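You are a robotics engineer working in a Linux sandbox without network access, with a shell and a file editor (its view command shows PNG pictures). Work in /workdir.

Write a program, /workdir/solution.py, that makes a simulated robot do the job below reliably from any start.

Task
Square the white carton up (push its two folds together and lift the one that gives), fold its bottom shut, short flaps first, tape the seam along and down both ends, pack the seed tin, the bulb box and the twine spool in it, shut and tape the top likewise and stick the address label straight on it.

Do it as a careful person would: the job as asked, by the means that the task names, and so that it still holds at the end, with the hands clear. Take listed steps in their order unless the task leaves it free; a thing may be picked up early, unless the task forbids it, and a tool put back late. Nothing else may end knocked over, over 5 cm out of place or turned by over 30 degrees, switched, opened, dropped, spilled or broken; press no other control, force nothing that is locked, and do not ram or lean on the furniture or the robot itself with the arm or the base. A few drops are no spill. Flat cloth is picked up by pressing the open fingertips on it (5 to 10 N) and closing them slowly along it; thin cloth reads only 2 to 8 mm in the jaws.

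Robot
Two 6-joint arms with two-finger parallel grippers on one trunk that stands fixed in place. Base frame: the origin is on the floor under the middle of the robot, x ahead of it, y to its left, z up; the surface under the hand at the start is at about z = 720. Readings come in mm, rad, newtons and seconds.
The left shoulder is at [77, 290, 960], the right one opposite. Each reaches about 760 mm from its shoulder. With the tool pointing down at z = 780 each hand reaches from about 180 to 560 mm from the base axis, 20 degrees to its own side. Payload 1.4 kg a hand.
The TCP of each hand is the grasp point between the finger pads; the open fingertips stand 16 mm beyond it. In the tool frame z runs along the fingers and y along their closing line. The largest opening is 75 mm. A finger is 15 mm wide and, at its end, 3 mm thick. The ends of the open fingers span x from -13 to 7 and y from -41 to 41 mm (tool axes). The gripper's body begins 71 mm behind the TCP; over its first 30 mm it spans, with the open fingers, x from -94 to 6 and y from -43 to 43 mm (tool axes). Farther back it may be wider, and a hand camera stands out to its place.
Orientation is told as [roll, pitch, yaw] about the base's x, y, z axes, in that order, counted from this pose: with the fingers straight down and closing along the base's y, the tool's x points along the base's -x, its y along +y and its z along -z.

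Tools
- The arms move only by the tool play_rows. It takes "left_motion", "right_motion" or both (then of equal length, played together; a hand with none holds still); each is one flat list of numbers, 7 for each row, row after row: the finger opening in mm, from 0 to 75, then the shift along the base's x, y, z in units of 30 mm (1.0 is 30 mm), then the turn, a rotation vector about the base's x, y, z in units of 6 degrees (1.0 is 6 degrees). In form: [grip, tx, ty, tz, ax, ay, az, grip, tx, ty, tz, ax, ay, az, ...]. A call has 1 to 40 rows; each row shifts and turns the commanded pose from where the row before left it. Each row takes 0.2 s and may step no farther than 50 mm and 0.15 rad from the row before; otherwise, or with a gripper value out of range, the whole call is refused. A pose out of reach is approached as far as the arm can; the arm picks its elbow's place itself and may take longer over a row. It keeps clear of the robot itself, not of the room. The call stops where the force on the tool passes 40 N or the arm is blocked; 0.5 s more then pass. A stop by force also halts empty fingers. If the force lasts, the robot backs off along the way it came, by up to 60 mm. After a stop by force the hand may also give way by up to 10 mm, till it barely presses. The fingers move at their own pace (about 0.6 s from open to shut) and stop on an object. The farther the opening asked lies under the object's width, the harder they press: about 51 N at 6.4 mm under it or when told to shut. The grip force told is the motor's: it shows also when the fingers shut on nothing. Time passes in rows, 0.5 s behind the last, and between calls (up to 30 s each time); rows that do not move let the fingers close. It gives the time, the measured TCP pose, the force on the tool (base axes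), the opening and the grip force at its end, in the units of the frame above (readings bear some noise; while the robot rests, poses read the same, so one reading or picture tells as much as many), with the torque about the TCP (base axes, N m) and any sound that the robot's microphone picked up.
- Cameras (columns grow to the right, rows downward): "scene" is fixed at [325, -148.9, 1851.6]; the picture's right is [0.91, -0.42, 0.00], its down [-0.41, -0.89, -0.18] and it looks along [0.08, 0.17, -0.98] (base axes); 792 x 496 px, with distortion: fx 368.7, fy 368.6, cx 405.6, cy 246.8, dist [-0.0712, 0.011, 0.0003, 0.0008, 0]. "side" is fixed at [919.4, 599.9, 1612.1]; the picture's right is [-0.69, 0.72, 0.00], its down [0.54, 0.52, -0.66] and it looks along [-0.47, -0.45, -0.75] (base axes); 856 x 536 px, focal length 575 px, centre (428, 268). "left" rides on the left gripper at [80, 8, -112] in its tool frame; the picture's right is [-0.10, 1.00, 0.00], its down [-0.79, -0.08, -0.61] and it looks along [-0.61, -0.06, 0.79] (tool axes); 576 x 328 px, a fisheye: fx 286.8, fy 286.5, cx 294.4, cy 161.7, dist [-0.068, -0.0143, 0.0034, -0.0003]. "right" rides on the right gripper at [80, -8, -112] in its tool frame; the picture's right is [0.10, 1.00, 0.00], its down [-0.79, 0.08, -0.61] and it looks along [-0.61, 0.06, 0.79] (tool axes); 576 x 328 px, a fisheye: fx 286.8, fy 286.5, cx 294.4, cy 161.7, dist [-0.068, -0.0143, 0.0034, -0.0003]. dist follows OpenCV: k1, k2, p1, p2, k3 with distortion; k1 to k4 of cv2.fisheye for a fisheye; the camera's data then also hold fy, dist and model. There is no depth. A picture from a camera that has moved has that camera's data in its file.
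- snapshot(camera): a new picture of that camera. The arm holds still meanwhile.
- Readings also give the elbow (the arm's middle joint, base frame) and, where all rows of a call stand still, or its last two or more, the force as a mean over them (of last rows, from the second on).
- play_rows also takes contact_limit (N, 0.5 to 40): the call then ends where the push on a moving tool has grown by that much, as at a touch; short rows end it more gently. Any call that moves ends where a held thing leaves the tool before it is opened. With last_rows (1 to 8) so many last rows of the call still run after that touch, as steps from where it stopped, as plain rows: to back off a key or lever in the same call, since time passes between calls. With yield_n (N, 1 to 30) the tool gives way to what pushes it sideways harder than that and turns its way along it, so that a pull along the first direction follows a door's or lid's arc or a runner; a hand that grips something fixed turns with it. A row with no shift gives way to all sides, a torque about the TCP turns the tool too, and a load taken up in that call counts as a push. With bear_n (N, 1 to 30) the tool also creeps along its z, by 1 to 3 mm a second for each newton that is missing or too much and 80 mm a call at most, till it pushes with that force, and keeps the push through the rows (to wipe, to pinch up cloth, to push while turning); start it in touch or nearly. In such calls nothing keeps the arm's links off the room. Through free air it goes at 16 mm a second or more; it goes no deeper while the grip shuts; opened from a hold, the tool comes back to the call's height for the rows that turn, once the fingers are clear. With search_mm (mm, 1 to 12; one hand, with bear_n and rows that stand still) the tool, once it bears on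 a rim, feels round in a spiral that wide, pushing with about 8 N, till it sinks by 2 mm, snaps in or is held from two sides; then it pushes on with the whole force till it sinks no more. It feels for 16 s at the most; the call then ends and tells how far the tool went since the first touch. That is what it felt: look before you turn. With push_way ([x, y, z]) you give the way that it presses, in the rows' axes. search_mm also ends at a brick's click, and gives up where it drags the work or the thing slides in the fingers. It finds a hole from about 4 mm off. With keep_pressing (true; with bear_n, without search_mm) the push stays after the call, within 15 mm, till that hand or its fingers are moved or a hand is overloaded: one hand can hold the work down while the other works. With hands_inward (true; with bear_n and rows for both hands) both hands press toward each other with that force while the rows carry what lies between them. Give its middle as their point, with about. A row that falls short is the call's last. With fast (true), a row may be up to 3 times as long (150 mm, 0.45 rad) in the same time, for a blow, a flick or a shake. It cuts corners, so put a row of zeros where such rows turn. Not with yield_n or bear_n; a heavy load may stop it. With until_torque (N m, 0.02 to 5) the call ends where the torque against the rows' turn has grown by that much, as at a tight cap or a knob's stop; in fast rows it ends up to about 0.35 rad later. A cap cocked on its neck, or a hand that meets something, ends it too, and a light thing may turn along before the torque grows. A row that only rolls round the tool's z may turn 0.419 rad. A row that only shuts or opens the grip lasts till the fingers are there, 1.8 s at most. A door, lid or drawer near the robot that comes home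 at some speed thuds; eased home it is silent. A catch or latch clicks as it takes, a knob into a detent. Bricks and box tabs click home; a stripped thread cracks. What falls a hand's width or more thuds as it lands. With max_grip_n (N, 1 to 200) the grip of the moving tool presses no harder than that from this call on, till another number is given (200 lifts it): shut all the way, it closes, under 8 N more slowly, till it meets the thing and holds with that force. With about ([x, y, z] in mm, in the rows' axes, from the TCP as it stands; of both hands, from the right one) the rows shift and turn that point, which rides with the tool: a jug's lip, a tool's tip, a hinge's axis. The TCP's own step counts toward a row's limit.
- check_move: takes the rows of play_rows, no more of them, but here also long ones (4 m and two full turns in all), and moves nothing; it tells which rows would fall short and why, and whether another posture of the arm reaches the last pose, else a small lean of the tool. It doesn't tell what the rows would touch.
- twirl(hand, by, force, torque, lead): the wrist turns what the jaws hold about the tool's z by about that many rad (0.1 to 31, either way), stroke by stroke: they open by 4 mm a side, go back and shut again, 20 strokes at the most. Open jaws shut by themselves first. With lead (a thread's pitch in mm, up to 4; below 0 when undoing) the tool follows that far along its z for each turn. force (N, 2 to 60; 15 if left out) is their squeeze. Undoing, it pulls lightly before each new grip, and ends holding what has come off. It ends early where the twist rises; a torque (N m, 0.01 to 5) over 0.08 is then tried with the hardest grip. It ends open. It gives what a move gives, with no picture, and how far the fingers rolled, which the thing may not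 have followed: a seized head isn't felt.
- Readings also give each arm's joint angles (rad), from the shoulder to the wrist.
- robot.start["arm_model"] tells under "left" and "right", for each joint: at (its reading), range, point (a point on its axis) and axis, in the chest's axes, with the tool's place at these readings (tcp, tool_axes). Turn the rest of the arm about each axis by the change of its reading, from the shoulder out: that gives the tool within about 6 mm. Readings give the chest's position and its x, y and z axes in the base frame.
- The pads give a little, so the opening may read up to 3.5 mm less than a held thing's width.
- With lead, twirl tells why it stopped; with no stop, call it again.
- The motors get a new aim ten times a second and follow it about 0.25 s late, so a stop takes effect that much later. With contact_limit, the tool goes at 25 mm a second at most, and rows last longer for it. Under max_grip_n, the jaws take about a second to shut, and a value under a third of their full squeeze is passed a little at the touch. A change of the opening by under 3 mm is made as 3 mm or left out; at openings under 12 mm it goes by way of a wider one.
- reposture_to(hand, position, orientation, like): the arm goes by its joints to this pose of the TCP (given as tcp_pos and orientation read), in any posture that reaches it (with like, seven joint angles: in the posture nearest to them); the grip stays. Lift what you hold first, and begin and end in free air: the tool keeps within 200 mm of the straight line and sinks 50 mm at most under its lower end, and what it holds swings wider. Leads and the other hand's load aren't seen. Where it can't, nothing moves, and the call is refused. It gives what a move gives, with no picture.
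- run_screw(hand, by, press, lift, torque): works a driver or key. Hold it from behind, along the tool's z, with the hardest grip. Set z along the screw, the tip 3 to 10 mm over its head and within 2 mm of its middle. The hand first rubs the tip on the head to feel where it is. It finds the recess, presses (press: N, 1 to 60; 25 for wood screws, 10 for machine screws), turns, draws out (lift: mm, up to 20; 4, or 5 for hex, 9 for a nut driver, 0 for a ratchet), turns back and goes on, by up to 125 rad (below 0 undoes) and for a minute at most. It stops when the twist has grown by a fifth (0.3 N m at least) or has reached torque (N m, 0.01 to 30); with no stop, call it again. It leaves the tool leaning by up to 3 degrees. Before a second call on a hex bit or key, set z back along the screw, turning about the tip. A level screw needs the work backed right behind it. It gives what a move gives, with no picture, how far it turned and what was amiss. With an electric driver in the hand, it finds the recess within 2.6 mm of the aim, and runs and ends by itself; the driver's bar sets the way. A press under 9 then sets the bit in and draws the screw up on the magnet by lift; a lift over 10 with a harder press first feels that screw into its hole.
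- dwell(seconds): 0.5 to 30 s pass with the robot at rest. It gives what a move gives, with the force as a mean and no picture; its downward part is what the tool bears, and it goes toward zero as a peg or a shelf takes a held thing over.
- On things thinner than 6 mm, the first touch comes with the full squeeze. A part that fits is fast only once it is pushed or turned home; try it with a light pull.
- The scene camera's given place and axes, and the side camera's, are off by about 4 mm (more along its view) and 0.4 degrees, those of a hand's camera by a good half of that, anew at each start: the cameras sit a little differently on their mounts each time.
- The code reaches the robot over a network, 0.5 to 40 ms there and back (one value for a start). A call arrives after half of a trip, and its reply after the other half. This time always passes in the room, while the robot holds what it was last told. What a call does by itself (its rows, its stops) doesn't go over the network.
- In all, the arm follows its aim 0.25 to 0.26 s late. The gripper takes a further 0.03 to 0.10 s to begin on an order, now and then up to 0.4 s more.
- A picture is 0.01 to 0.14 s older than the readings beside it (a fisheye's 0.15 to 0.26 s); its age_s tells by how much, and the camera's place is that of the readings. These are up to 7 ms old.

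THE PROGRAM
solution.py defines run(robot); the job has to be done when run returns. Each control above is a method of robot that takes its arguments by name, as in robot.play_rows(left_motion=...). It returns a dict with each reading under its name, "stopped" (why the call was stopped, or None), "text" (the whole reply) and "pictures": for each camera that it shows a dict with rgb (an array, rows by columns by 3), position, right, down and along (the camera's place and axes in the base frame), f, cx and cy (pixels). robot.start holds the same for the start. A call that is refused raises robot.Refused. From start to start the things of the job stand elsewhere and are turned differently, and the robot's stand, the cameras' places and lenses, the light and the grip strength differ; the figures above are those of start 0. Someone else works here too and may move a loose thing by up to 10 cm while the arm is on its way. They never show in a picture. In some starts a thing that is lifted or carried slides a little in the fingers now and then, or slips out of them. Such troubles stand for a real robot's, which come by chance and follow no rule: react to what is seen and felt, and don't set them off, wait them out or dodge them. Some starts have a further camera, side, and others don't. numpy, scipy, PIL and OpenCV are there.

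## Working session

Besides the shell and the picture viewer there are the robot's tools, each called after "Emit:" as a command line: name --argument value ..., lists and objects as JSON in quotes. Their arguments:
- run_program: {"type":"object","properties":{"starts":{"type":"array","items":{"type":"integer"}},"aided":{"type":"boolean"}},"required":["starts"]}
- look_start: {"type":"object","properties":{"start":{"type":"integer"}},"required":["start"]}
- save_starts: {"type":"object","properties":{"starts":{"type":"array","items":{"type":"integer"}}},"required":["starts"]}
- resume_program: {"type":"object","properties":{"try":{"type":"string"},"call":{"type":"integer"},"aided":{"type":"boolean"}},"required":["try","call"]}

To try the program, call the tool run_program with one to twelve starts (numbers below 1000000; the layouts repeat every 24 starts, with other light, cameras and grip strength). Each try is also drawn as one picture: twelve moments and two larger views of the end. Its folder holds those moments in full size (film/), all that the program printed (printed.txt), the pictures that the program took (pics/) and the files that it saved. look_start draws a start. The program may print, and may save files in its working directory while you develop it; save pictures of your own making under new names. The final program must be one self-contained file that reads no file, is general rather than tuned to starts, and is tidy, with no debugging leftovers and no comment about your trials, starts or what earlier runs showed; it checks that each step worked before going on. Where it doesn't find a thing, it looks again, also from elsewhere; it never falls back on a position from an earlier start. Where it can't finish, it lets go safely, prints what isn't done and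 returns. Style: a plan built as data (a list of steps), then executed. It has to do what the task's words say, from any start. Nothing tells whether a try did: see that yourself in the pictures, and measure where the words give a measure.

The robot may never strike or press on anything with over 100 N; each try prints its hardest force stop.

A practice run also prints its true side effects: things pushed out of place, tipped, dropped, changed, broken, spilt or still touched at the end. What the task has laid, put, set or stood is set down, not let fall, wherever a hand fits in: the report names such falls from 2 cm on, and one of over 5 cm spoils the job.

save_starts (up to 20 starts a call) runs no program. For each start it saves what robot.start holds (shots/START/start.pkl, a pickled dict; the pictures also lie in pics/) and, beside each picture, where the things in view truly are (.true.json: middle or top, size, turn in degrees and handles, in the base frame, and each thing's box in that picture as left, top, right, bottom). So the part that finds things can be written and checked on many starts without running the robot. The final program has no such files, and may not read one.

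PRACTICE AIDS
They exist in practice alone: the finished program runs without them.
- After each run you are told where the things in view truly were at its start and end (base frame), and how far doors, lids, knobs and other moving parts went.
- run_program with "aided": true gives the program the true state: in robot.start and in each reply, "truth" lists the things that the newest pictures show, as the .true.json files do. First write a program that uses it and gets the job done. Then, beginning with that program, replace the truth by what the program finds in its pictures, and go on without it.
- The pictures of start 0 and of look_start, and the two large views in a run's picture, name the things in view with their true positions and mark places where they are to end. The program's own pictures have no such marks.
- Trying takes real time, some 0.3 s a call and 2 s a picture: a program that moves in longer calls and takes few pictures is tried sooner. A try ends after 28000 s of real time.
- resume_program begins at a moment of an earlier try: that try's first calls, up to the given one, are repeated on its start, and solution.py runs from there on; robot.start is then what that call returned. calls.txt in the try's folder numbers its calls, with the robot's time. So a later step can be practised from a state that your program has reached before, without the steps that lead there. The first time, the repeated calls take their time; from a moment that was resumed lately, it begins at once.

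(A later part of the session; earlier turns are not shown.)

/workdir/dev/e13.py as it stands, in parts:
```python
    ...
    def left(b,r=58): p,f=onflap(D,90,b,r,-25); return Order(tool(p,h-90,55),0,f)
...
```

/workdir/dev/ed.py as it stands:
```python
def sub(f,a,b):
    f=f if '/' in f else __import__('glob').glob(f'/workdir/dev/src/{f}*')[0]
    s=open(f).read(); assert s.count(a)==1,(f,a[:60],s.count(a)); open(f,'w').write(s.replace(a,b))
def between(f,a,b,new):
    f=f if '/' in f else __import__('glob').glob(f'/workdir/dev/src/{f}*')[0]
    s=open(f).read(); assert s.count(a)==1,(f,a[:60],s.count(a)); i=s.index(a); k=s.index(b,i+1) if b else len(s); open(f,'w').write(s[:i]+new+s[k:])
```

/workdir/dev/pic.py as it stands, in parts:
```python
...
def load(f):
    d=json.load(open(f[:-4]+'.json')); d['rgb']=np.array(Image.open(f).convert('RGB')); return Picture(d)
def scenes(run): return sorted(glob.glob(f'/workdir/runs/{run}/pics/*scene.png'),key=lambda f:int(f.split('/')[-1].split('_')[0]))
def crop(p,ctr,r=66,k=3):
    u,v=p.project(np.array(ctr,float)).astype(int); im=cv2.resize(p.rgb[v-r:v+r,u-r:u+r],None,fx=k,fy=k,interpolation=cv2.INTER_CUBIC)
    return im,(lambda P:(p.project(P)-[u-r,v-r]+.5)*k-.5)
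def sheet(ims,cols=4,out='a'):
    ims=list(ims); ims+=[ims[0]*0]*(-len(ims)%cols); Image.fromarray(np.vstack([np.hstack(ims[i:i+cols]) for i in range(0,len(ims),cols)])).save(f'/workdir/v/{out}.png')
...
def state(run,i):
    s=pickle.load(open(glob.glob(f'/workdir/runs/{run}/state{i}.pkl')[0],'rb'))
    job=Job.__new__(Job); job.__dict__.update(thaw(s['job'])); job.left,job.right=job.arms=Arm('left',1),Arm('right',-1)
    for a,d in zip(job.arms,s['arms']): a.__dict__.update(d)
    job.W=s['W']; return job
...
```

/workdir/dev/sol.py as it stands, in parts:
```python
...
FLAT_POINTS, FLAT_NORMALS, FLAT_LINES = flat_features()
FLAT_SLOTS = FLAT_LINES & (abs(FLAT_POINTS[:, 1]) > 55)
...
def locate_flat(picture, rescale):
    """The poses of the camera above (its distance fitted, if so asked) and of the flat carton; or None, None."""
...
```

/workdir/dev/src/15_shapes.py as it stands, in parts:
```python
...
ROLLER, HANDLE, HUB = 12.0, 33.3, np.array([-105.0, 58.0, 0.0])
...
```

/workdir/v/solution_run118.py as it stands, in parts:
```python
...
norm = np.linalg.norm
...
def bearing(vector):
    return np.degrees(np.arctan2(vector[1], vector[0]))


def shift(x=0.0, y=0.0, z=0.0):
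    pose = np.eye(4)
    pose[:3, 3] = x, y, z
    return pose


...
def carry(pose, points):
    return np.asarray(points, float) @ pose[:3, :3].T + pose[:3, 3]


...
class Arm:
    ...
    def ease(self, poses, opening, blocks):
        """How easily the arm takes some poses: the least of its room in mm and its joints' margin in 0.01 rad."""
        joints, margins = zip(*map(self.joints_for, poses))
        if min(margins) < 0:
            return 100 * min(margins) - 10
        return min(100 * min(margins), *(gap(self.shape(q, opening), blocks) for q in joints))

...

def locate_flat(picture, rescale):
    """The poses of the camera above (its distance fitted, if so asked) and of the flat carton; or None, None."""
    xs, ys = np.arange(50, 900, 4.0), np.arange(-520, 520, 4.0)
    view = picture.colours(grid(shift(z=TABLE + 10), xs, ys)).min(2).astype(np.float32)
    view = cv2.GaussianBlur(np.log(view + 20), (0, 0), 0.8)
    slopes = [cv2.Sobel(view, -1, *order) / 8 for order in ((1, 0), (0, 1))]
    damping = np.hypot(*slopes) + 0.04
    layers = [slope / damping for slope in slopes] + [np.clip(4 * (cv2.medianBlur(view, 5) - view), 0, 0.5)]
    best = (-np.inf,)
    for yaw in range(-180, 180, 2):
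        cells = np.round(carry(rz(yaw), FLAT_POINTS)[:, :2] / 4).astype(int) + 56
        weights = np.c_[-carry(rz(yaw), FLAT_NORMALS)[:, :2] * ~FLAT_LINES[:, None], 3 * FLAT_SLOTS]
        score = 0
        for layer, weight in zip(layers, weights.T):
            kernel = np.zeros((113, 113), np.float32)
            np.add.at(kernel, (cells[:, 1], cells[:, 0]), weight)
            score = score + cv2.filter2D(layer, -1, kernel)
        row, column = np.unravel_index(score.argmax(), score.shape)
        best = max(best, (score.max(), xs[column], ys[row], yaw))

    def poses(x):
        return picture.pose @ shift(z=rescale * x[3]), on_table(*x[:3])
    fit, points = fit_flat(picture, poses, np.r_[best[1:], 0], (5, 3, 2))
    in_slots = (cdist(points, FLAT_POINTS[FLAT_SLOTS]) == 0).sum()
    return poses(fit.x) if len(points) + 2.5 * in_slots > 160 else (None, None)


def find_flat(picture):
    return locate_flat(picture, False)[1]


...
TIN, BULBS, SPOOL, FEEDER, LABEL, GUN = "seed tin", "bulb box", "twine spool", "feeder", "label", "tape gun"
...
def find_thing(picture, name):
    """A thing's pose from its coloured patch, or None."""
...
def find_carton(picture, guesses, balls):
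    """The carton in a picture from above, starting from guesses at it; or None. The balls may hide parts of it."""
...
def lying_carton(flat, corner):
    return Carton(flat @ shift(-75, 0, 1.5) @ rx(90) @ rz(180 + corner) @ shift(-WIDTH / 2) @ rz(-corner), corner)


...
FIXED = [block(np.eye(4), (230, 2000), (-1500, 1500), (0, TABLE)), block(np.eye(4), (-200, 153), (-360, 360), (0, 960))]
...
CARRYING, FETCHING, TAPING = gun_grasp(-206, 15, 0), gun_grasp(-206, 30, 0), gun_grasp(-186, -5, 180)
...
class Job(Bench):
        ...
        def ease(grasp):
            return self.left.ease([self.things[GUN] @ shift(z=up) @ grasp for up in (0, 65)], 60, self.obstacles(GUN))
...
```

View /workdir/v/a.png

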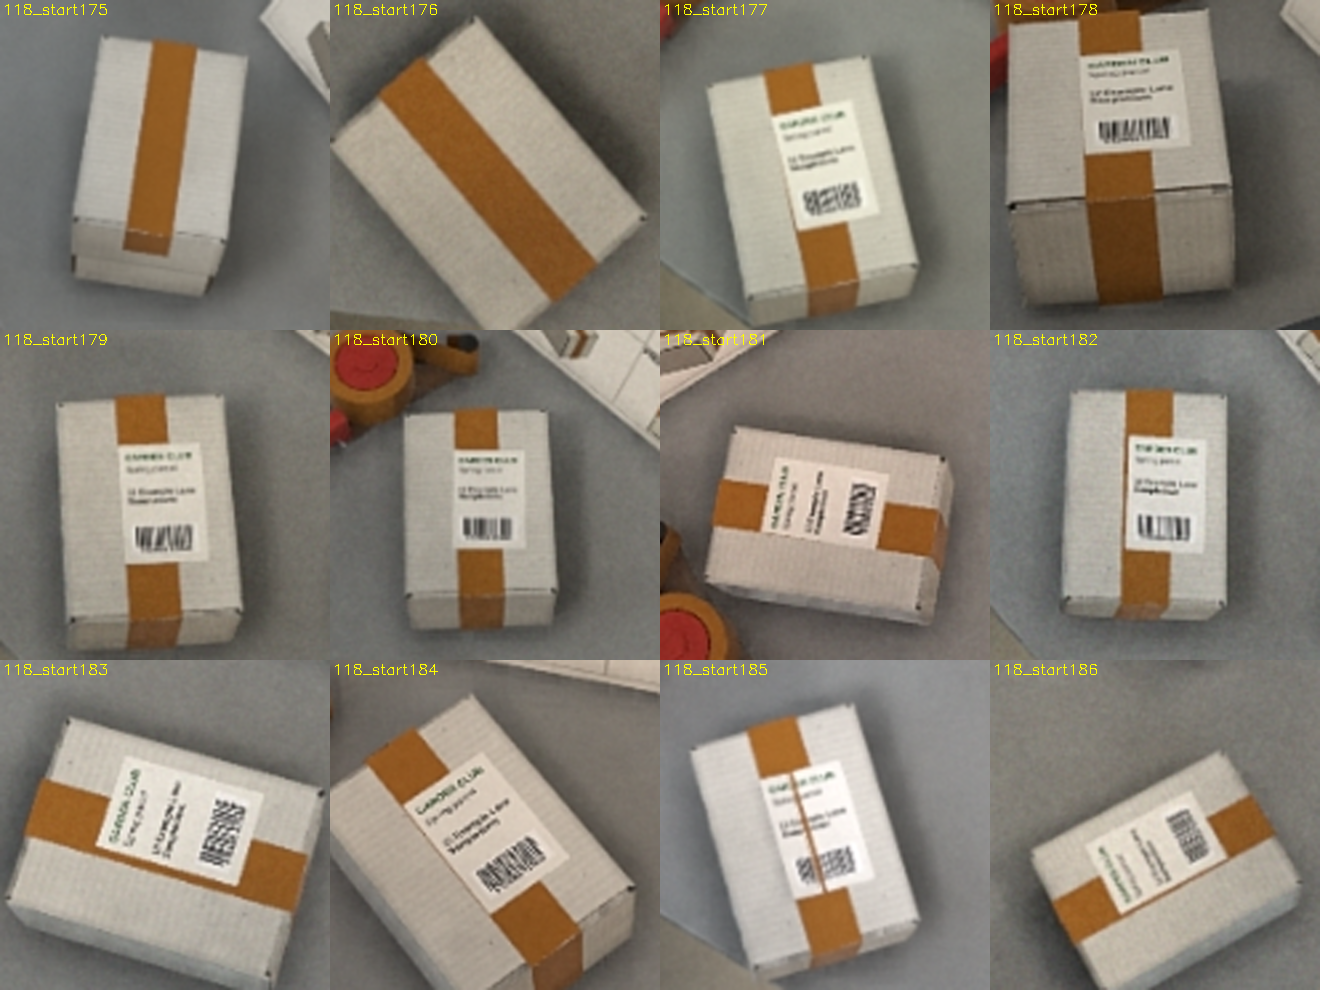

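```bash
cd /workdir/dev; for s in 175 176 185; do echo == $s; ls ../runs/118_start$s/pics | grep png | sort -n | tail -$((s==185?14:0)) | tr '\n' ' '; done; echo; sed -n 296,322p ../runs/118_start175/calls.txt | tr '\n' ';'; echo; ls ../runs/118_start175/pics | grep png | sort -n | tail -22 | tr '\n' ' '; echo; ls ../runs/118_start176/pics | grep png | sort -n | awk -F_ '$1>660' | head -40 | tr '\n' ' '; sed -n 610,660p ../runs/118_start176/calls.txt | tr '\n' ';'
```

```text
== 175
== 176
== 185
596_scene.png 599_left.png 621_scene.png 624_left.png 625_right.png 629_scene.png 630_scene.png 645_scene.png 646_scene.png 647_scene.png 648_scene.png 660_scene.png 674_scene.png 675_scene.png 
296 721.6 s play_rows;297 724.9 s play_rows;298 726.5 s play_rows;299 732.7 s play_rows;300 733.4 s reposture_to;301 734.1 s reposture_to;302 735.5 s play_rows;303 737.4 s play_rows;304 738.7 s play_rows;305 740.6 s play_rows;306 746.8 s play_rows;307 747.5 s reposture_to;308 748.3 s reposture_to;309 748.3 s snapshot;310 748.7 s snapshot;311 748.8 s snapshot;312 749.2 s snapshot;313 749.4 s snapshot;314 749.8 s snapshot;315 750.0 s snapshot;316 750.1 s snapshot;317 750.3 s snapshot;318 750.4 s snapshot;319 750.5 s snapshot;320 751.0 s snapshot;
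282_scene.png 283_scene.png 284_scene.png 293_left.png 296_left.png 297_scene.png 301_scene.png 305_left.png 318_scene.png 321_left.png 347_scene.png 348_scene.png 349_scene.png 350_scene.png 351_scene.png 352_scene.png 353_scene.png 354_scene.png 355_scene.png 356_scene.png 357_scene.png 358_scene.png 
669_scene.png 672_left.png 673_right.png 677_scene.png 678_scene.png 698_scene.png 699_scene.png 700_scene.png 701_scene.png 719_scene.png 720_scene.png 722_scene.png 724_scene.png 726_scene.png 729_left.png 730_right.png 733_left.png 734_right.png 737_left.png 738_right.png 741_left.png 742_right.png 750_scene.png 751_scene.png 753_scene.png 755_scene.png 757_scene.png 760_left.png 761_right.png 764_left.png 765_right.png 768_left.png 769_right.png 772_left.png 773_right.png 781_scene.png 782_scene.png 784_scene.png 786_scene.png 788_scene.png 610 1474.5 s play_rows;611 1476.2 s play_rows;612 1478.8 s play_rows;613 1482.7 s play_rows;614 1483.9 s play_rows;615 1486.0 s play_rows;616 1492.3 s play_rows;617 1494.7 s play_rows;618 1496.0 s play_rows;619 1497.7 s play_rows;620 1499.7 s play_rows;621 1504.6 s play_rows;622 1508.5 s play_rows;623 1510.3 s play_rows;624 1517.1 s play_rows;625 1519.6 s play_rows;626 1521.1 s play_rows;627 1523.7 s play_rows;628 1529.9 s play_rows;629 1530.6 s reposture_to;630 1531.4 s reposture_to;631 1531.4 s snapshot;632 1538.6 s play_rows;633 1539.7 s dwell;634 1539.7 s snapshot;635 1539.7 s snapshot;636 1545.5 s play_rows;637 1546.2 s reposture_to;638 1547.0 s reposture_to;639 1547.0 s snapshot;640 1547.4 s snapshot;641 1551.7 s play_rows;642 1553.5 s play_rows;643 1554.5 s dwell;644 1555.4 s play_rows;645 1556.4 s dwell;646 1557.3 s play_rows;647 1558.3 s dwell;648 1559.3 s play_rows;649 1560.3 s dwell;650 1561.2 s play_rows;651 1562.9 s play_rows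;652 1565.1 s play_rows;653 1567.6 s play_rows;654 1570.8 s play_rows;655 1572.3 s play_rows;656 1573.8 s play_rows;657 1576.6 s play_rows;658 1580.3 s play_rows;659 1581.0 s reposture_to;660 1581.1 s snapshot;
```

View /workdir/runs/118_start175/film.png

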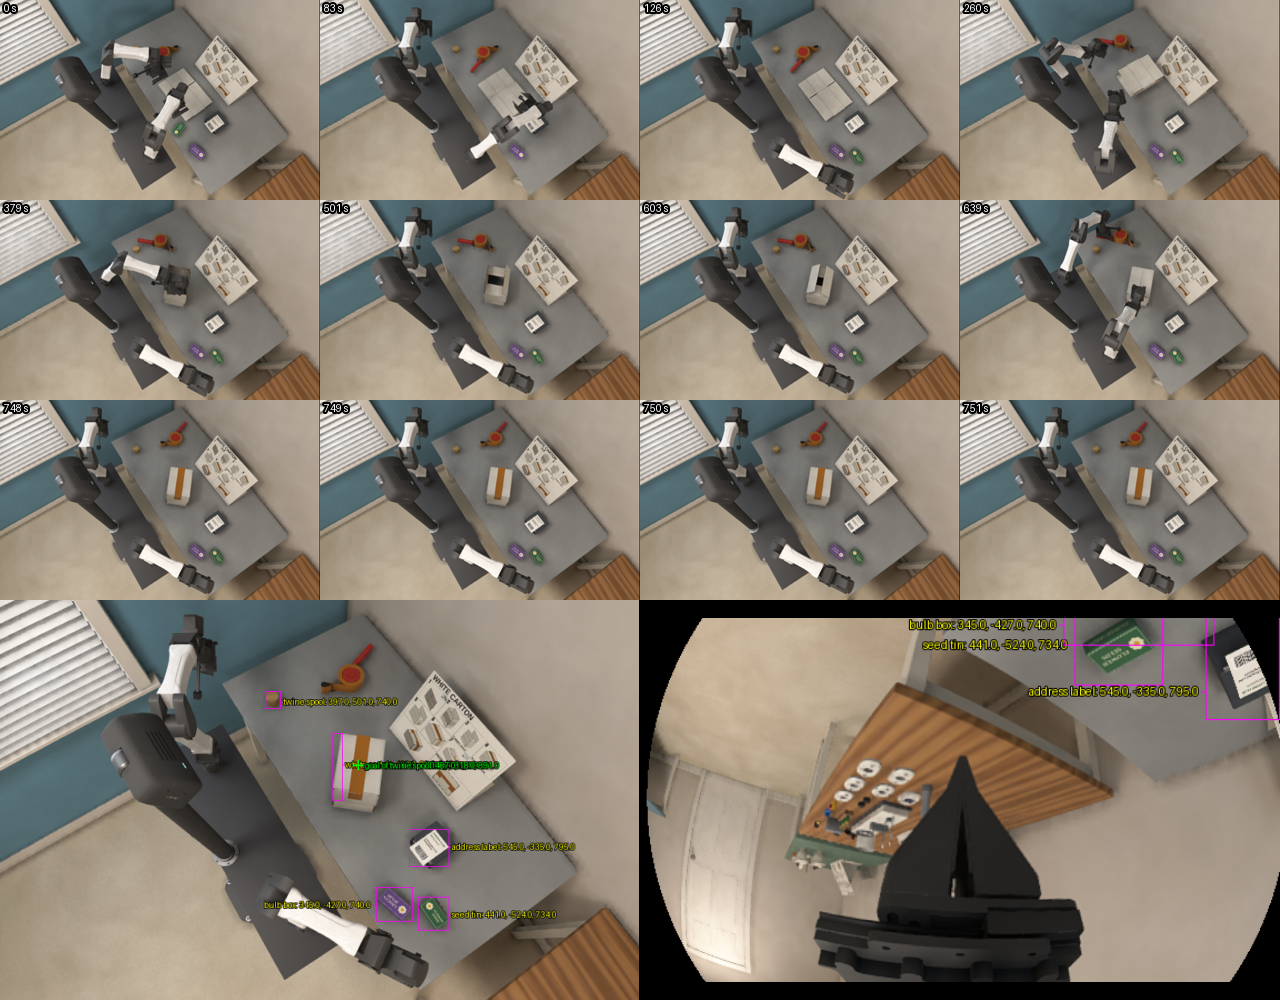

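```bash
cd /workdir/dev; cat > t2.py <<'E'
from pic import *
R='/workdir/runs/118_start'
ims=[]
for f,c in (('176/pics/678_scene',(565,-285,795)),('176/pics/698_scene',(565,-285,795)),('176/pics/699_scene',(200,-560,950)),('185/pics/630_scene',(480,25,820)),('185/pics/674_scene',(480,25,820))):
    p=load(R+f+'.png'); p.rgb=np.pad(p.rgb,((80,80),(80,80),(0,0))); p.centre=p.centre+80
    ims.append(cv2.resize(crop(p,c,60,3)[0],(345,345)))
top=np.hstack(ims)
h=[np.array(Image.open(R+f+'.png').convert('RGB')) for f in ('176/pics/730_right','185/pics/624_left','185/pics/625_right')]
bot=np.hstack(h)[:,:1725]
Image.fromarray(np.vstack([top,bot])).save('/workdir/v/a.png')
E
python3 t2.py; grep -n "HUB\b.*=\|HANDLE.*=\|ROLLER.*=" src/15_shapes.py src/00_head.py; grep -n -A8 "GUN_SHAPE =" src/15_shapes.py; cat exp_swing.py
```

```text
src/15_shapes.py:97:ROLLER, HANDLE, HUB = 12.0, 33.3, np.array([-105.0, 58.0, 0.0])
98:GUN_SHAPE = np.vstack(
99-    [beads((-280, HANDLE, 0, 17), (-170, HANDLE, 0, 17), 7), [(*HUB, 30)]]
100-    + [beads((0, 0, z, 12), (-60, 25, z, 12), 5) for z in (-17, 0, 17)]
101-    + [[(*HUB + [41 * cos(a), 41 * sin(a), z], 14) for a in range(0, 360, 30)] for z in (-15, 15)])
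_rg=Job.ready_gun; FIRST=[1]
def rg(j,*a):
    if FIRST:
        FIRST.pop(); j.wait()
        for arm in j.arms: j.anchor(arm,arm.joints); arm.grip=0
        j.things.pop(GUN); j.carton=Carton(on_table(494,22,46)@shift(z=HEIGHT/2+FLAP),90,(90,)*4+(0,)*4); j.park(); j.see_carton()
    _rg(j,*a)
PLAN[5]=(PLAN[5][0],rg)
```

View /workdir/v/a.png

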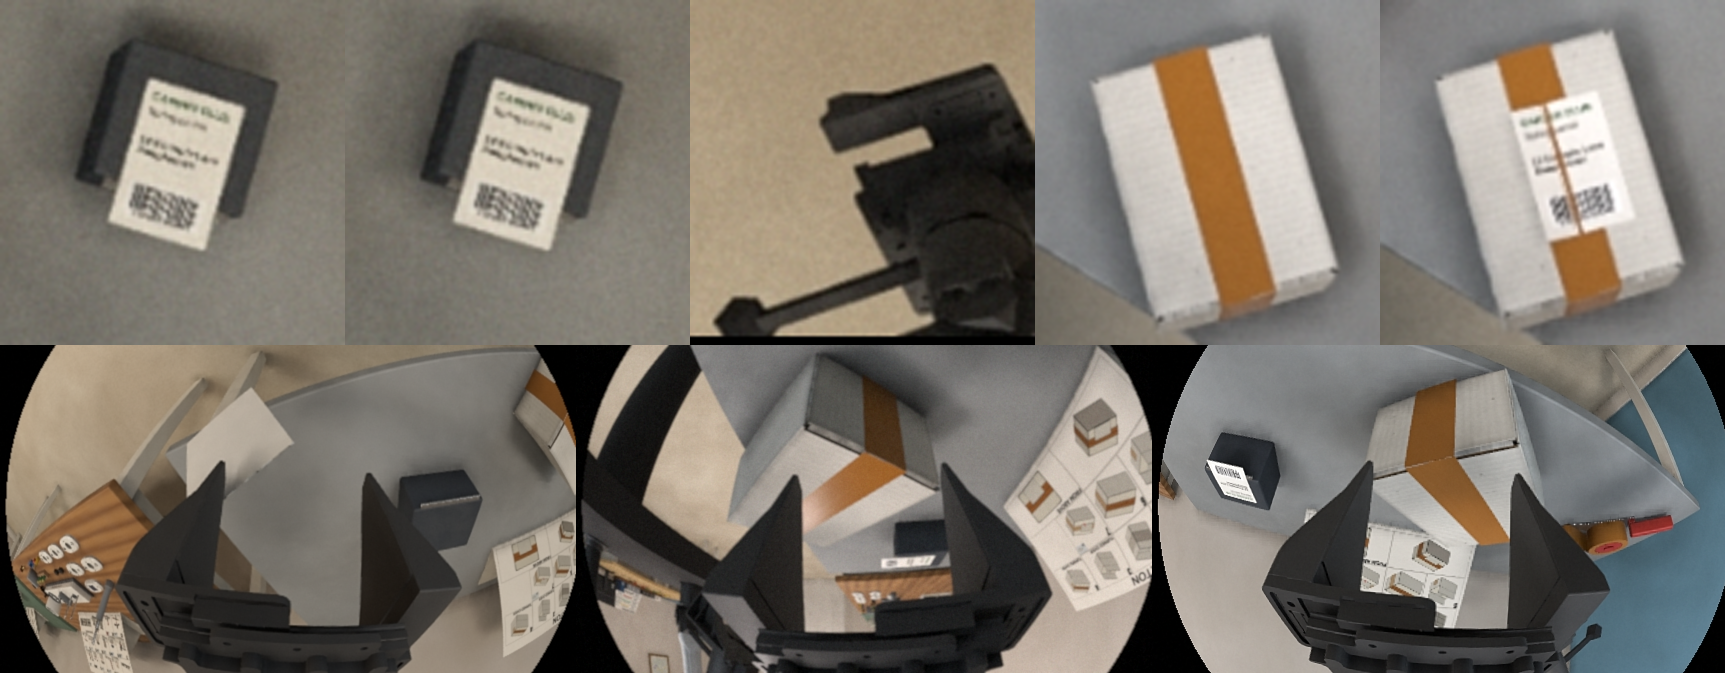

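```bash
cd /workdir/dev; cat > t3.py <<'E'
from pic import *
import sol as S
orig=S.fit_flat; rec=[]
def ff(*a):
    fit,points=orig(*a); rec.append((len(points),int((cdist(points, FLAT_POINTS[FLAT_SLOTS]) == 0).sum()),fit.x.round(0).tolist())); return fit,points
S.fit_flat=ff
fs=scenes('118_start178')[:26]
for f in fs[1::2]:
    p=load(f); S.locate_flat(p,True); print(f.split('/')[-1],rec[-1],rec[-1][0]+2.5*rec[-1][1])
out=[]
for d in sorted(glob.glob('/workdir/runs/11[28]_*')):
    r=d.split('/')[-1]; p=load(scenes(r)[1]); S.locate_flat(p,True); out.append((r[-3:],rec[-1][0],rec[-1][1],rec[-1][0]+2.5*rec[-1][1]))
print(out)
p=load(fs[1]); im=p.rgb.copy(); sheet([im],1)
E
python3 t3.py; grep -n "def find_lying" -A22 src/40_carton.py
```

```text
003_scene.png (134, 9, [520.0, 22.0, 8.0, -1.0]) 156.5
007_scene.png (137, 9, [520.0, 22.0, 8.0, -1.0]) 159.5
021_scene.png (135, 10, [520.0, 22.0, 8.0, -1.0]) 160.0
025_scene.png (135, 9, [520.0, 22.0, 8.0, -1.0]) 157.5
039_scene.png (133, 11, [520.0, 22.0, 8.0, -1.0]) 160.5
041_scene.png (139, 13, [520.0, 22.0, 8.0, -1.0]) 171.5
075_scene.png (136, 10, [520.0, 22.0, 8.0, -1.0]) 161.0
108_scene.png (136, 13, [520.0, 22.0, 8.0, -1.0]) 168.5
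112_scene.png (141, 9, [520.0, 22.0, 8.0, -1.0]) 163.5
114_scene.png (140, 8, [519.0, 22.0, 8.0, -0.0]) 160.0
116_scene.png (136, 8, [520.0, 22.0, 8.0, -1.0]) 156.0
118_scene.png (135, 8, [520.0, 22.0, 8.0, -1.0]) 155.0
120_scene.png (141, 8, [520.0, 22.0, 8.0, -1.0]) 161.0
[('162', 167, 16, 207.0), ('163', 160, 16, 200.0), ('165', 168, 16, 208.0), ('166', 151, 16, 191.0), ('167', 160, 16, 200.0), ('168', 170, 16, 210.0), ('169', 152, 16, 192.0), ('170', 161, 16, 201.0), ('171', 151, 16, 191.0), ('172', 170, 16, 210.0), ('173', 165, 16, 205.0), ('174', 159, 16, 199.0), ('175', 152, 16, 192.0), ('176', 164, 16, 204.0), ('177', 159, 16, 199.0), ('178', 134, 9, 156.5), ('179', 154, 16, 194.0), ('180', 153, 16, 193.0), ('181', 160, 16, 200.0), ('182', 156, 16, 196.0), ('183', 166, 16, 206.0), ('184', 167, 16, 207.0), ('185', 153, 16, 193.0), ('186', 159, 16, 199.0)]
135:def find_lying(picture, before, balls):
136-    """The flat carton's pose and None; or, if it is open to some degree, its pose if flat and the carton; or None."""
137-    flat = find_flat(picture)
138-    if flat is not None:
139-        return flat, None
140-    carton = find_carton(picture, [lying_carton(before, corner) for corner in (79, 58, 38, 18)], balls)
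141-    if carton is None:
142-        return None
143-    return on_table(*carton.wall(LEFT)[:2, 3], bearing(-carton.pose[:, 0])) @ shift(75), carton
```

View /workdir/v/a.png

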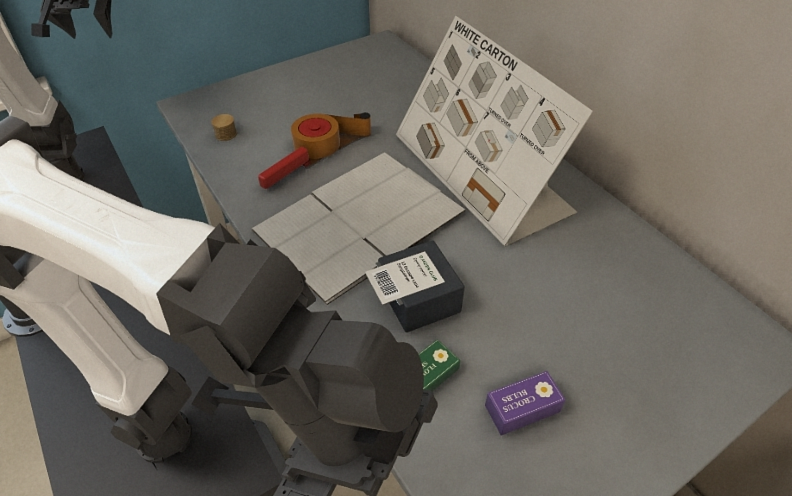

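```bash
cd /workdir/dev; python3 - <<'E'
from ed import *
sub('30','def locate_flat(picture, rescale):','def locate_flat(picture, rescale, enough=130):')
sub('30','2.5 * in_slots > 160 else','2.5 * in_slots > enough else')
sub('30','''def find_flat(picture):
    return locate_flat(picture, False)[1]''','''def find_flat(picture, enough=130):
    return locate_flat(picture, False, enough)[1]''')
sub('40','''    flat = find_flat(picture)
    if flat is not None:
        return flat, None
    carton = find_carton(picture, [lying_carton(before, corner) for corner in (79, 58, 38, 18)], balls)
    if carton is None:
        return None
''','''    flat = find_flat(picture, 160)
    if flat is not None:
        return flat, None
    carton = find_carton(picture, [lying_carton(before, corner) for corner in (79, 58, 38, 18)], balls)
    if carton is None:
        flat = find_flat(picture)
        return None if flat is None else (flat, None)
''')
E
cat build.py; cat devtail.py 2>/dev/null | head -120; ls; python3 build.py dev until=6
```

```text
#!/usr/bin/env python3
"""build.py final | build.py dev [exp.py] [from=RUN:STEP] [until=STEP]"""
import sys,glob
src='\n\n'.join(open(f).read() for f in sorted(glob.glob('/workdir/dev/src/*.py')))
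open('/workdir/dev/sol.py','w').write(src)
if len(sys.argv)>1:
    if sys.argv[1]=='dev':
        opt=dict(a.split('=',1) for a in sys.argv[2:] if '=' in a)
        src+='\n\nOPT=%r\n'%opt+open('/workdir/dev/harness.py').read()
        for a in sys.argv[2:]:
            if '=' not in a: src+='\n'+open(a).read()
    open('/workdir/solution.py','w').write(src)
compile(src,'solution.py','exec')
b1.py
b2.py
b3.py
b4.py
b5.py
b6.py
b7.py
b8.py
b9.py
build.py
c1.py
c2.py
c3.py
c4.py
c5.py
c6.py
c7.py
c8.py
c9.py
cam.py
chk_shots.py
common.py
d1.py
d10.py
d11.py
d12.py
d13.py
d14.py
d15.py
d16.py
d17.py
d18.py
d19.py
d2.py
d20.py
d21.py
d22.py
d23.py
d24.py
d25.py
d26.py
d27.py
d28.py
d29.py
d3.py
d30.py
d31.py
d32.py
d33.py
d34.py
d35.py
d36.py
d4.py
d40.py
d41.py
d42.py
d43.py
d44.py
d45.py
d46.py
d47.py
d48.py
d49.py
d5.py
d50.py
d51.py
d52.py
d53.py
d6.py
d7.py
d8.py
d9.py
dry.py
dry2.py
dry_extra.py
drysum.py
e1.py
e10.py
e11.py
e12.py
e13.py
e14.py
e15.py
e16.py
e17.py
e18.py
e19.py
e2.py
e20.py
e21.py
e22.py
e23.py
e24.py
e3.py
e4.py
e40.py
e5.py
e6.py
e7.py
e8.py
e9.py
e_loosen.py
ed.py
ends.py
exp_in.py
exp_sq.py
exp_swing.py
exp_upset.py
expo.py
fiterr.py
fiterr2.py
fitkp.py
gunsearch.py
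harness.py
jd.py
keep_dev.py
kin.py
kin0.py
l.sh
lay.py
lg
m.py
ov.py
pic.py
pnp.py
pnp2.py
probe_calib.py
s10.py
s11.py
s12.py
s13.py
s2.py
s3.py
s4.py
s5.py
s6.py
s7.py
s8.py
s9.py
shp.py
sol.py
sq
sq_ok.py
src
t1.py
t2.py
t3.py
t4.py
t_carton0.py
t_flat.py
t_m.py
t_things.py
tr
views.py
x1.py
x2.py
```

Emit:
run_program --starts '[175,176]' --aided true

```text
start 175: the program ran to its end; ended at 157 s after 103 calls; force stops 0; side effects: none; picture: runs/119_start175/film.png
truly, at the start (base frame, mm): seed tin middle [326.0, -227.0, 734.0], turned 20.0 degrees; white carton inside top [470.0, 51.0, 798.0], turned -87.0 degrees; bulb box middle [345.0, -427.0, 740.0], turned 106.0 degrees; twine spool middle [397.0, 501.0, 740.0], turned -17.0 degrees; address label middle [545.0, -335.0, 795.0], turned -88.0 degrees; white carton left bottom flap middle [428.0, 79.0, 728.0], turned to 0.0 degrees (shut 90.0, open 0.0); white carton back bottom flap middle [434.0, -101.0, 731.0], turned to 0.0 degrees (shut 90.0, open 0.0); white carton front bottom flap middle [426.0, 49.0, 722.0], turned to 0.0 degrees (shut 90.0, open 0.0); white carton right bottom flap middle [440.0, -131.0, 724.0], turned to -0.0 degrees (shut 90.0, open 0.0); white carton left wall middle [513.0, 84.0, 728.0], turned to 2.0 degrees (shut 90.0, open 0.0); white carton back wall middle [523.0, -96.0, 731.0], turned to 178.0 degrees (shut 90.0, open 0.0); white carton right wall middle [525.0, -127.0, 724.0], turned to 2.0 degrees (shut 90.0, open 0.0); white carton left top flap middle [598.0, 88.0, 728.0], turned to 0.0 degrees (shut 90.0, open 0.0); white carton front top flap middle [603.0, 58.0, 722.0], turned to 0.0 degrees (shut 90.0, open 0.0); white carton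 right top flap middle [609.0, -122.0, 724.0], turned to -0.0 degrees (shut 90.0, open 0.0); white carton back top flap middle [612.0, -91.0, 731.0], turned to 0.0 degrees (shut 90.0, open 0.0)
truly, at the end (base frame, mm): seed tin middle [441.0, -524.0, 734.0], turned -90.0 degrees; white carton inside top [470.0, 51.0, 798.0], turned -87.0 degrees; bulb box middle [345.0, -427.0, 740.0], turned 106.0 degrees; twine spool middle [397.0, 501.0, 740.0], turned -17.0 degrees; address label middle [545.0, -335.0, 795.0], turned -88.0 degrees
truly, parts that move: white carton left bottom flap turns from 90 (shut) to 0 (open) degrees: 0 at the start, 0 to 0 on the way, 0 at the end; white carton back bottom flap turns from 90 (shut) to 0 (open) degrees: 0 at the start, 0 to 0 on the way, 0 at the end; white carton front bottom flap turns from 90 (shut) to 0 (open) degrees: 0 at the start, 0 to 0 on the way, 0 at the end; white carton right bottom flap turns from 90 (shut) to 0 (open) degrees: -0 at the start, -0 to -0 on the way, -0 at the end; white carton left wall turns from 90 (shut) to 0 (open) degrees: 2 at the start, 2 to 2 on the way, 2 at the end; white carton back wall turns from 90 (shut) to 0 (open) degrees: 178 at the start, 178 to 178 on the way, 178 at the end; white carton right wall turns from 90 (shut) to 0 (open) degrees: 2 at the start, 2 to 2 on the way, 2 at the end; white carton left top flap turns from 90 (shut) to 0 (open) degrees: 0 at the start, 0 to 0 on the way, 0 at the end

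start 176: the program ran to its end; ended at 216 s after 137 calls; force stops 0; side effects: none; picture: runs/119_start176/film.png
truly, at the start (base frame, mm): white carton middle [505.0, 93.0, 722.0], turned -85.0 degrees; seed tin middle [451.0, -278.0, 734.0], turned 120.0 degrees; white carton inside top [460.0, 89.0, 798.0], turned -85.0 degrees; bulb box middle [532.0, -479.0, 740.0], turned 95.0 degrees; twine spool middle [502.0, 512.0, 740.0], turned -156.0 degrees; address label middle [565.0, -285.0, 795.0], turned -101.0 degrees; red tape gun middle [629.0, 357.0, 749.0], turned -1.0 degrees; label feeder middle [591.0, -290.0, 757.0], turned -101.0 degrees; white carton left bottom flap middle [418.0, 116.0, 728.0], turned to 0.0 degrees (shut 90.0, open 0.0)
truly, at the end (base frame, mm): seed tin middle [389.0, -400.0, 734.0], turned -91.0 degrees; white carton inside top [460.0, 89.0, 798.0], turned -85.0 degrees; bulb box middle [532.0, -479.0, 740.0], turned 95.0 degrees; twine spool middle [412.0, 435.0, 740.0], turned 37.0 degrees; address label middle [565.0, -285.0, 795.0], turned -101.0 degrees
truly, parts that move: white carton left bottom flap turns from 90 (shut) to 0 (open) degrees: 0 at the start, 0 to 0 on the way, 0 at the end; white carton left wall turns from 90 (shut) to 0 (open) degrees: 2 at the start, 2 to 2 on the way, 2 at the end; white carton left top flap turns from 90 (shut) to 0 (open) degrees: 0 at the start, 0 to 0 on the way, 0 at the end; white carton front top flap turns from 90 (shut) to 0 (open) degrees: 0 at the start, 0 to 0 on the way, 0 at the end; white carton front bottom flap turns from 90 (shut) to 0 (open) degrees: 0 at the start, 0 to 0 on the way, 0 at the end; white carton back wall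 turns from 90 (shut) to 0 (open) degrees: 178 at the start, 178 to 178 on the way, 178 at the end; white carton back top flap turns from 90 (shut) to 0 (open) degrees: 0 at the start, 0 to 0 on the way, 0 at the end; white carton back bottom flap turns from 90 (shut) to 0 (open) degrees: 0 at the start, 0 to 0 on the way, 0 at the end
```

```bash
cd /workdir/dev; cat harness.py; sed -n 60,101p src/15_shapes.py; cat > t2.py <<'E'
from pic import *
j=state('119_start175',6); p=load('/workdir/runs/118_start175/pics/358_scene.png'); p.pose=j.scene_pose
g=find_thing(p,GUN); print('gun',g[:2,3],bearing(g[:,0]),'hub',carry(g,HUB),norm((carry(g,HUB)-j.left.base)[:2]),'park',j.gun_park[:2,3],bearing(j.gun_park[:,0]))
print([ (round(j.left.ease([g@shift(z=u)@gr for u in (0,65)],60,FIXED))) for gr in (CARRYING,FETCHING,TAPING)])
fs=sorted(glob.glob('/workdir/runs/118_start175/pics/*left.png'),key=lambda f:int(f.split('/')[-1].split('_')[0]))
a=crop(p,carry(g,HUB),41,4)[0]
h=[np.array(Image.open(f).convert('RGB')) for f in (fs[-4],'/workdir/runs/111_start158/pics/628_left.png')]
Image.fromarray(np.hstack([a]+h)).save('/workdir/v/a.png')
E
python3 t2.py
```

```text
# ================= dev harness
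import pickle, os, sys, traceback, copy
np.set_printoptions(precision=1,suppress=True,linewidth=200)
LOG=open('log.txt','w')
def log(*a):
    print(f'[{SPY.n} {SPY.t:.0f}s]',*a,file=LOG,flush=True)
class Spy:
    def __init__(s,robot): s.r=robot; s.start=robot.start; s.Refused=robot.Refused; s.n=0; s.t=0; s.truth={}; s.calls=[]; s.k=0; s.W=np.eye(4)
    def __getattr__(s,name):
        def call(**k):
            s.n+=1
            try: r=getattr(s.r,name)(**k)
            except s.Refused as e: log('REFUSED',name,e); raise
            s.t=r.get('time_s',s.t)
            if name=='snapshot':
                s.fresh={t['name']:t for t in r.get('truth',[])}; s.truth.update(s.fresh)
            if r.get('stopped'): log('STOP',r['stopped'])
            if name!='snapshot':
                extra=[l for l in r['text'].split('\n') if not l.startswith(('left_','right_','time_s','chest','left joints','right joints','stops so far','stopped in'))]
                if extra: print('    ',extra,file=TRACE,flush=True)
                if [l for l in extra if not l.startswith('heard') or 'thud' in l]: log('TEXT',extra)
            s.calls.append((s.n,name,k,{a:b for a,b in r.items() if a not in('pictures','text')}))
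            return r
        return call
SPY=None
def tr(job,*names,cams=('scene','side'),tag=''):
    """picture(s) + truth in the program's frame"""
    from PIL import Image
    T={}
    for c in cams:
        r=SPY.snapshot(camera=c); T.update(SPY.fresh); d=r['pictures'][c]; im=d['rgb']
        if c in('scene','side'):
            p=Picture(d); ctr=np.array(FOCUS,float); u,v=p.project(ctr); h=p.focal[0]*FOCUS_R/norm(p.pose[:3,3]-ctr)
            up=p.project(ctr+[30,0,0])-[u,v]; ang=bearing(up)+90 if c=='scene' else 0
            M=cv2.getRotationMatrix2D((float(u),float(v)),float(ang),200/h); M[:,2]+=[200-u,200-v]; im=cv2.warpAffine(im,M,(400,400),flags=cv2.INTER_CUBIC)
        else: im=im[::-1,::-1]
        os.makedirs('v',exist_ok=True); Image.fromarray(im).save(f'v/{SPY.k:03d}_{tag}_{c}.png')
    SPY.k+=1; out=[]
    for n,t in T.items():
        m=n.replace('white carton ','')
        if 'now' in t and 'angles' in names and abs(t['now'])>.5: out.append(''.join(w[0] for w in m.split()[:2])+f"={t['now']:g}")
    out.sort()
    for n,t in T.items():
        m=n.replace('white carton ','')
        if m in names: out.append(f"| {m} {carry(SPY.W,t.get('centre',t.get('top')))} yaw {t.get('yaw')} tilt {t.get('tilt')} {t.get('foot_top_z','')}"+(f" h{carry(SPY.W,t['handles'][0])}" if 'handles' in t else ''))
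    log(f'#{SPY.k-1}',tag,*out); return T
FOCUS=[460,0,800]; FOCUS_R=290
def st(job,tag=''):
    log(tag,*[f'{a.name[0]} tip{a.tip} lag{a.lag} w{a.width};' for a in job.arms if norm(a.aim-PARKED)>.01])
def gauge(job):
    T=SPY.start.get('truth')
    if T:
        t={t['name']:t for t in T}['white carton inside']; F=shift(*t['top'][:2],TABLE)@rz(t['yaw'])@shift(75,44.3); SPY.W=job.flat@inverse(F)
    log('errors',job.left.errors,job.right.errors,'flat',job.flat[:2,3],bearing(job.flat[:,0]))
def brief(T,names=None):
    out=[]
    for n,t in sorted(T.items()):
        m=n.replace('white carton ','')
        if 'now' in t:
            if abs(t['now'])>2 and abs(t['now']-90)>1 and not names: out.append(''.join(w[0] for w in m.split()[:2])+f"={t['now']:.0f}")
        elif m in (names or ['inside']): out.append(f"{m} {carry(SPY.W,t.get('centre',t.get('top'))).round()} y{t.get('yaw')}"+(f" t{t['tilt']}" if t.get('tilt') else ''))
    return ' '.join(out)
def shot(tag,cams=None):
    cams=cams or (['side'] if 'side' in SPY.start['pictures'] or SPY.side else ['scene'])
    global log
    keep,log=log,lambda *a:None
    try: return tr(None,cams=cams,tag=tag)
    finally: log=keep
def wrap_method(cls,name,after):
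    f=getattr(cls,name)
    def g(self,*a,**k):
        r=f(self,*a,**k); after(self,r,*a,**k); return r
    setattr(cls,name,g)
def told(j,*a,**k):
    c=j.carton; log('carton',c.pose[:2,3].round(),round(bearing(c.pose[:,0]),1),'c',round(c.corner),np.int32(c.flaps[:4]),getattr(find_carton,'last',''),'|',brief(SPY.fresh))
TRUE={TIN:TIN,BULBS:BULBS,SPOOL:SPOOL,GUN:'red tape gun',LABEL:'address label'}
def told_thing(j,p,name):
    p=p@shift(-141,50) if name==GUN else p; log('see',p[:2,3].round(),round(bearing(p[:,0])),'|',brief(SPY.fresh,[TRUE[name]]))
def moved_note(j,r,*legs,**k):
    f=sys._getframe(2)
    while f.f_code.co_name in('travel','go','shut','park','g','bring','settle'): f=f.f_back
    name=f.f_code.co_name; arms=[a for a in j.arms if any(a in l for l in legs)]
    print(SPY.n,f'{SPY.t:.0f}s',name,f.f_lineno-f.f_code.co_firstlineno,*[f'{a.name[0]} {a.tip.round()} lag{a.lag.round()} a{norm(difference(a.pose,a.goal)[3:]):.0f} w{a.width:.0f}' for a in arms],file=TRACE,flush=True)
    if name in OPT.get('film','').split(','): print('   #',SPY.k,brief(T:=shot(name,OPT.get('cams','').split(',') if 'cams' in OPT else None)),brief(T,OPT.get('watch','-').replace('_',' ').split(',')),file=TRACE,flush=True)
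FITS=[]; _fc=find_carton
def find_carton(picture,guesses,balls):
    c=_fc(picture,guesses,balls); FITS.append(dict(n=SPY.n,guesses=freeze(list(guesses)),balls=balls,found=freeze(c),truth=SPY.fresh,W=SPY.W)); return c
_ft=fit_carton
def fit_carton(*a):
    r=_ft(*a); find_carton.last=[round(float(r[0]))]; return r
_tp=taped
def taped(*a):
    r=_tp(*a); log('taped',round(r,2)); return r
_fp=find_print
def find_print(*a):
    r=_fp(*a); log('print',r,brief(SPY.fresh,['address label','inside'])); return r
TRACE=open('trace.txt','w')
def run(robot):
    global SPY
    SPY=Spy(robot); first=0; SPY.side='side' in robot.start['pictures']
    wrap_method(Job,'see_carton',told); wrap_method(Job,'glimpse',told); wrap_method(Job,'see_lying',lambda j,r:told(j) if j.carton else log('flat')); wrap_method(Job,'touch',lambda j,r,*a:log('touch',round(r,1))); wrap_method(Job,'see',told_thing); wrap_method(Job,'move',moved_note); wrap_method(Job,'inside',lambda j,r,n:log('inside',r,brief(SPY.fresh,[TIN,BULBS,SPOOL]))); wrap_method(Job,'roll_on',lambda j,*a:log('rise',round(j.rise,1))); wrap_method(Job,'see_hub',lambda j,r:log('hub',r[::2],'' if j.hub is None else np.median(abs(r-j.hub))))
    rec=Job.recover
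    def recover(j):
        e=sys.exc_info()[1]; log('TROUBLE',str(e)[:90],[f'{f.name}:{f.lineno}' for f in traceback.extract_tb(e.__traceback__)[1:] if f.name!='g']); shot('trouble',['scene']+['side']*SPY.side)
        try: rec(j)
        except Exception as e2: log('RECOVER FAILED',e2); raise
    Job.recover=recover
    if 'from' in OPT:
        d,k=OPT['from'].split(':'); first=int(k)
        state=pickle.load(open(__import__('glob').glob(f'/workdir/runs/{d}*/state{first}.pkl')[0],'rb'))
        job=Job.__new__(Job); job.__dict__.update(thaw(state['job'])); job.robot=SPY
        job.left,job.right=job.arms=Arm('left',1),Arm('right',-1)
        for a,s in zip(job.arms,state['arms']): a.__dict__.update(s)
        for k,v in Job(SPY).__dict__.items() if 'left_width' in robot.start else (): job.__dict__.setdefault(k,v)
        SPY.n,SPY.W,SPY.t,SPY.side=state['n'],state['W'],state['t'],state['side']
    else: job=Job(SPY)
    for i,step in enumerate(PLAN+[None]):
        if i<first: continue
        if i>first: job.wait()
        pickle.dump(dict(job=freeze({k:v for k,v in job.__dict__.items() if k not in('robot','left','right','arms')}),arms=[a.__dict__ for a in job.arms],n=SPY.n,W=SPY.W,t=SPY.t,side=SPY.side),open(f'state{i}.pkl','wb'))
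        if step is None or str(i)==OPT.get('until'): log('== end',i); break
        log('== step',i,step[0])
        try:
            if 'retry' in OPT:
                if not attempt(job,*step,tries=int(OPT['retry'])): raise Failed('gave up')
            else: step[1](job,*step[2:])
            if i==1: gauge(job)
        except Exception as e:
            log('EXC',repr(e),[f'{f.name}:{f.lineno}' for f in traceback.extract_tb(e.__traceback__)[1:] if f.name!='g']); print('EXC',i,e); shot('exc',['scene']+['side']*SPY.side); break
    pickle.dump(FITS,open('fits.pkl','wb')); pickle.dump(SPY.calls,open('calls.pkl','wb'))
def freeze(v):
    if isinstance(v,(Carton,Block)): return ('@'+type(v).__name__,tuple(v))
    if isinstance(v,dict): return {k:freeze(x) for k,x in v.items()}
    return [freeze(x) for x in v] if isinstance(v,list) else v
def thaw(v):
    if isinstance(v,tuple) and v and isinstance(v[0],str) and v[0][0]=='@': return globals()[v[0][1:]](*v[1])
    if isinstance(v,dict): return {k:thaw(x) for k,x in v.items()}
    return [thaw(x) for x in v] if isinstance(v,list) else v

    def wall(self, side):
        """The middle of a wall, x outward."""
        frame = self.pose @ rz(180 * (side // 2))
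        if side % 2:
            return frame @ rz(self.corner) @ shift(WIDTH / 2) @ rz(90 - self.corner)
        return frame @ shift(LENGTH / 2) @ rz(self.corner - 90)

    def flap(self, index, angle=None):
        """The middle of a flap's crease, x out of its outer face, z toward its edge."""
        angle = self.flaps[index] if angle is None else angle
        return self.wall(index % 4) @ rx(180 * (index // 4)) @ shift(z=HEIGHT / 2 - 3.5 * (1 - index % 2)) @ ry(-angle)

    @property
    def seam(self):
        return self.pose @ shift(z=HEIGHT / 2)

    def folded(self, angles):
        return self._replace(flaps=tuple(angles.get(i, angle) for i, angle in enumerate(self.flaps)))

    def sheared(self, corner):
        """With another corner angle; lying on its side, it stays on the table."""
        rise = (sin(corner) - sin(self.corner)) * WIDTH / 2 * abs(self.pose[2, 1])
        return self._replace(pose=shift(z=rise) @ self.pose, corner=corner)

    def flap_panel(self, index, angle=None):
        half = (WIDTH, LENGTH)[index % 2] / 2 - 3
        return block(self.flap(index, angle), (-1.5, 1.5), (-half, half), (0, FLAP))

    def panels(self):
        """The eight flaps and the four walls as blocks."""
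        return ([self.flap_panel(i) for i in range(8)]
                + [Block(self.wall(i), np.array([3, (WIDTH, LENGTH)[i % 2], HEIGHT]) / 2) for i in range(4)])


# The tape gun's frame: in the middle of its roller, x from the handle to the nose, y toward the roll,
# z along the roller (up, as the gun lies).
ROLLER, HANDLE, HUB = 12.0, 33.3, np.array([-105.0, 58.0, 0.0])
GUN_SHAPE = np.vstack(
    [beads((-280, HANDLE, 0, 17), (-170, HANDLE, 0, 17), 7), [(*HUB, 30)]]
    + [beads((0, 0, z, 12), (-60, 25, z, 12), 5) for z in (-17, 0, 17)]
    + [[(*HUB + [41 * cos(a), 41 * sin(a), z], 14) for a in range(0, 360, 30)] for z in (-15, 15)])
gun [607. 422.] -159.30880279974397 hub [725.7 404.8 720. ] 673.9026386082044 park [654.3 338.6] -45.0
[-477, -620, -532]
```

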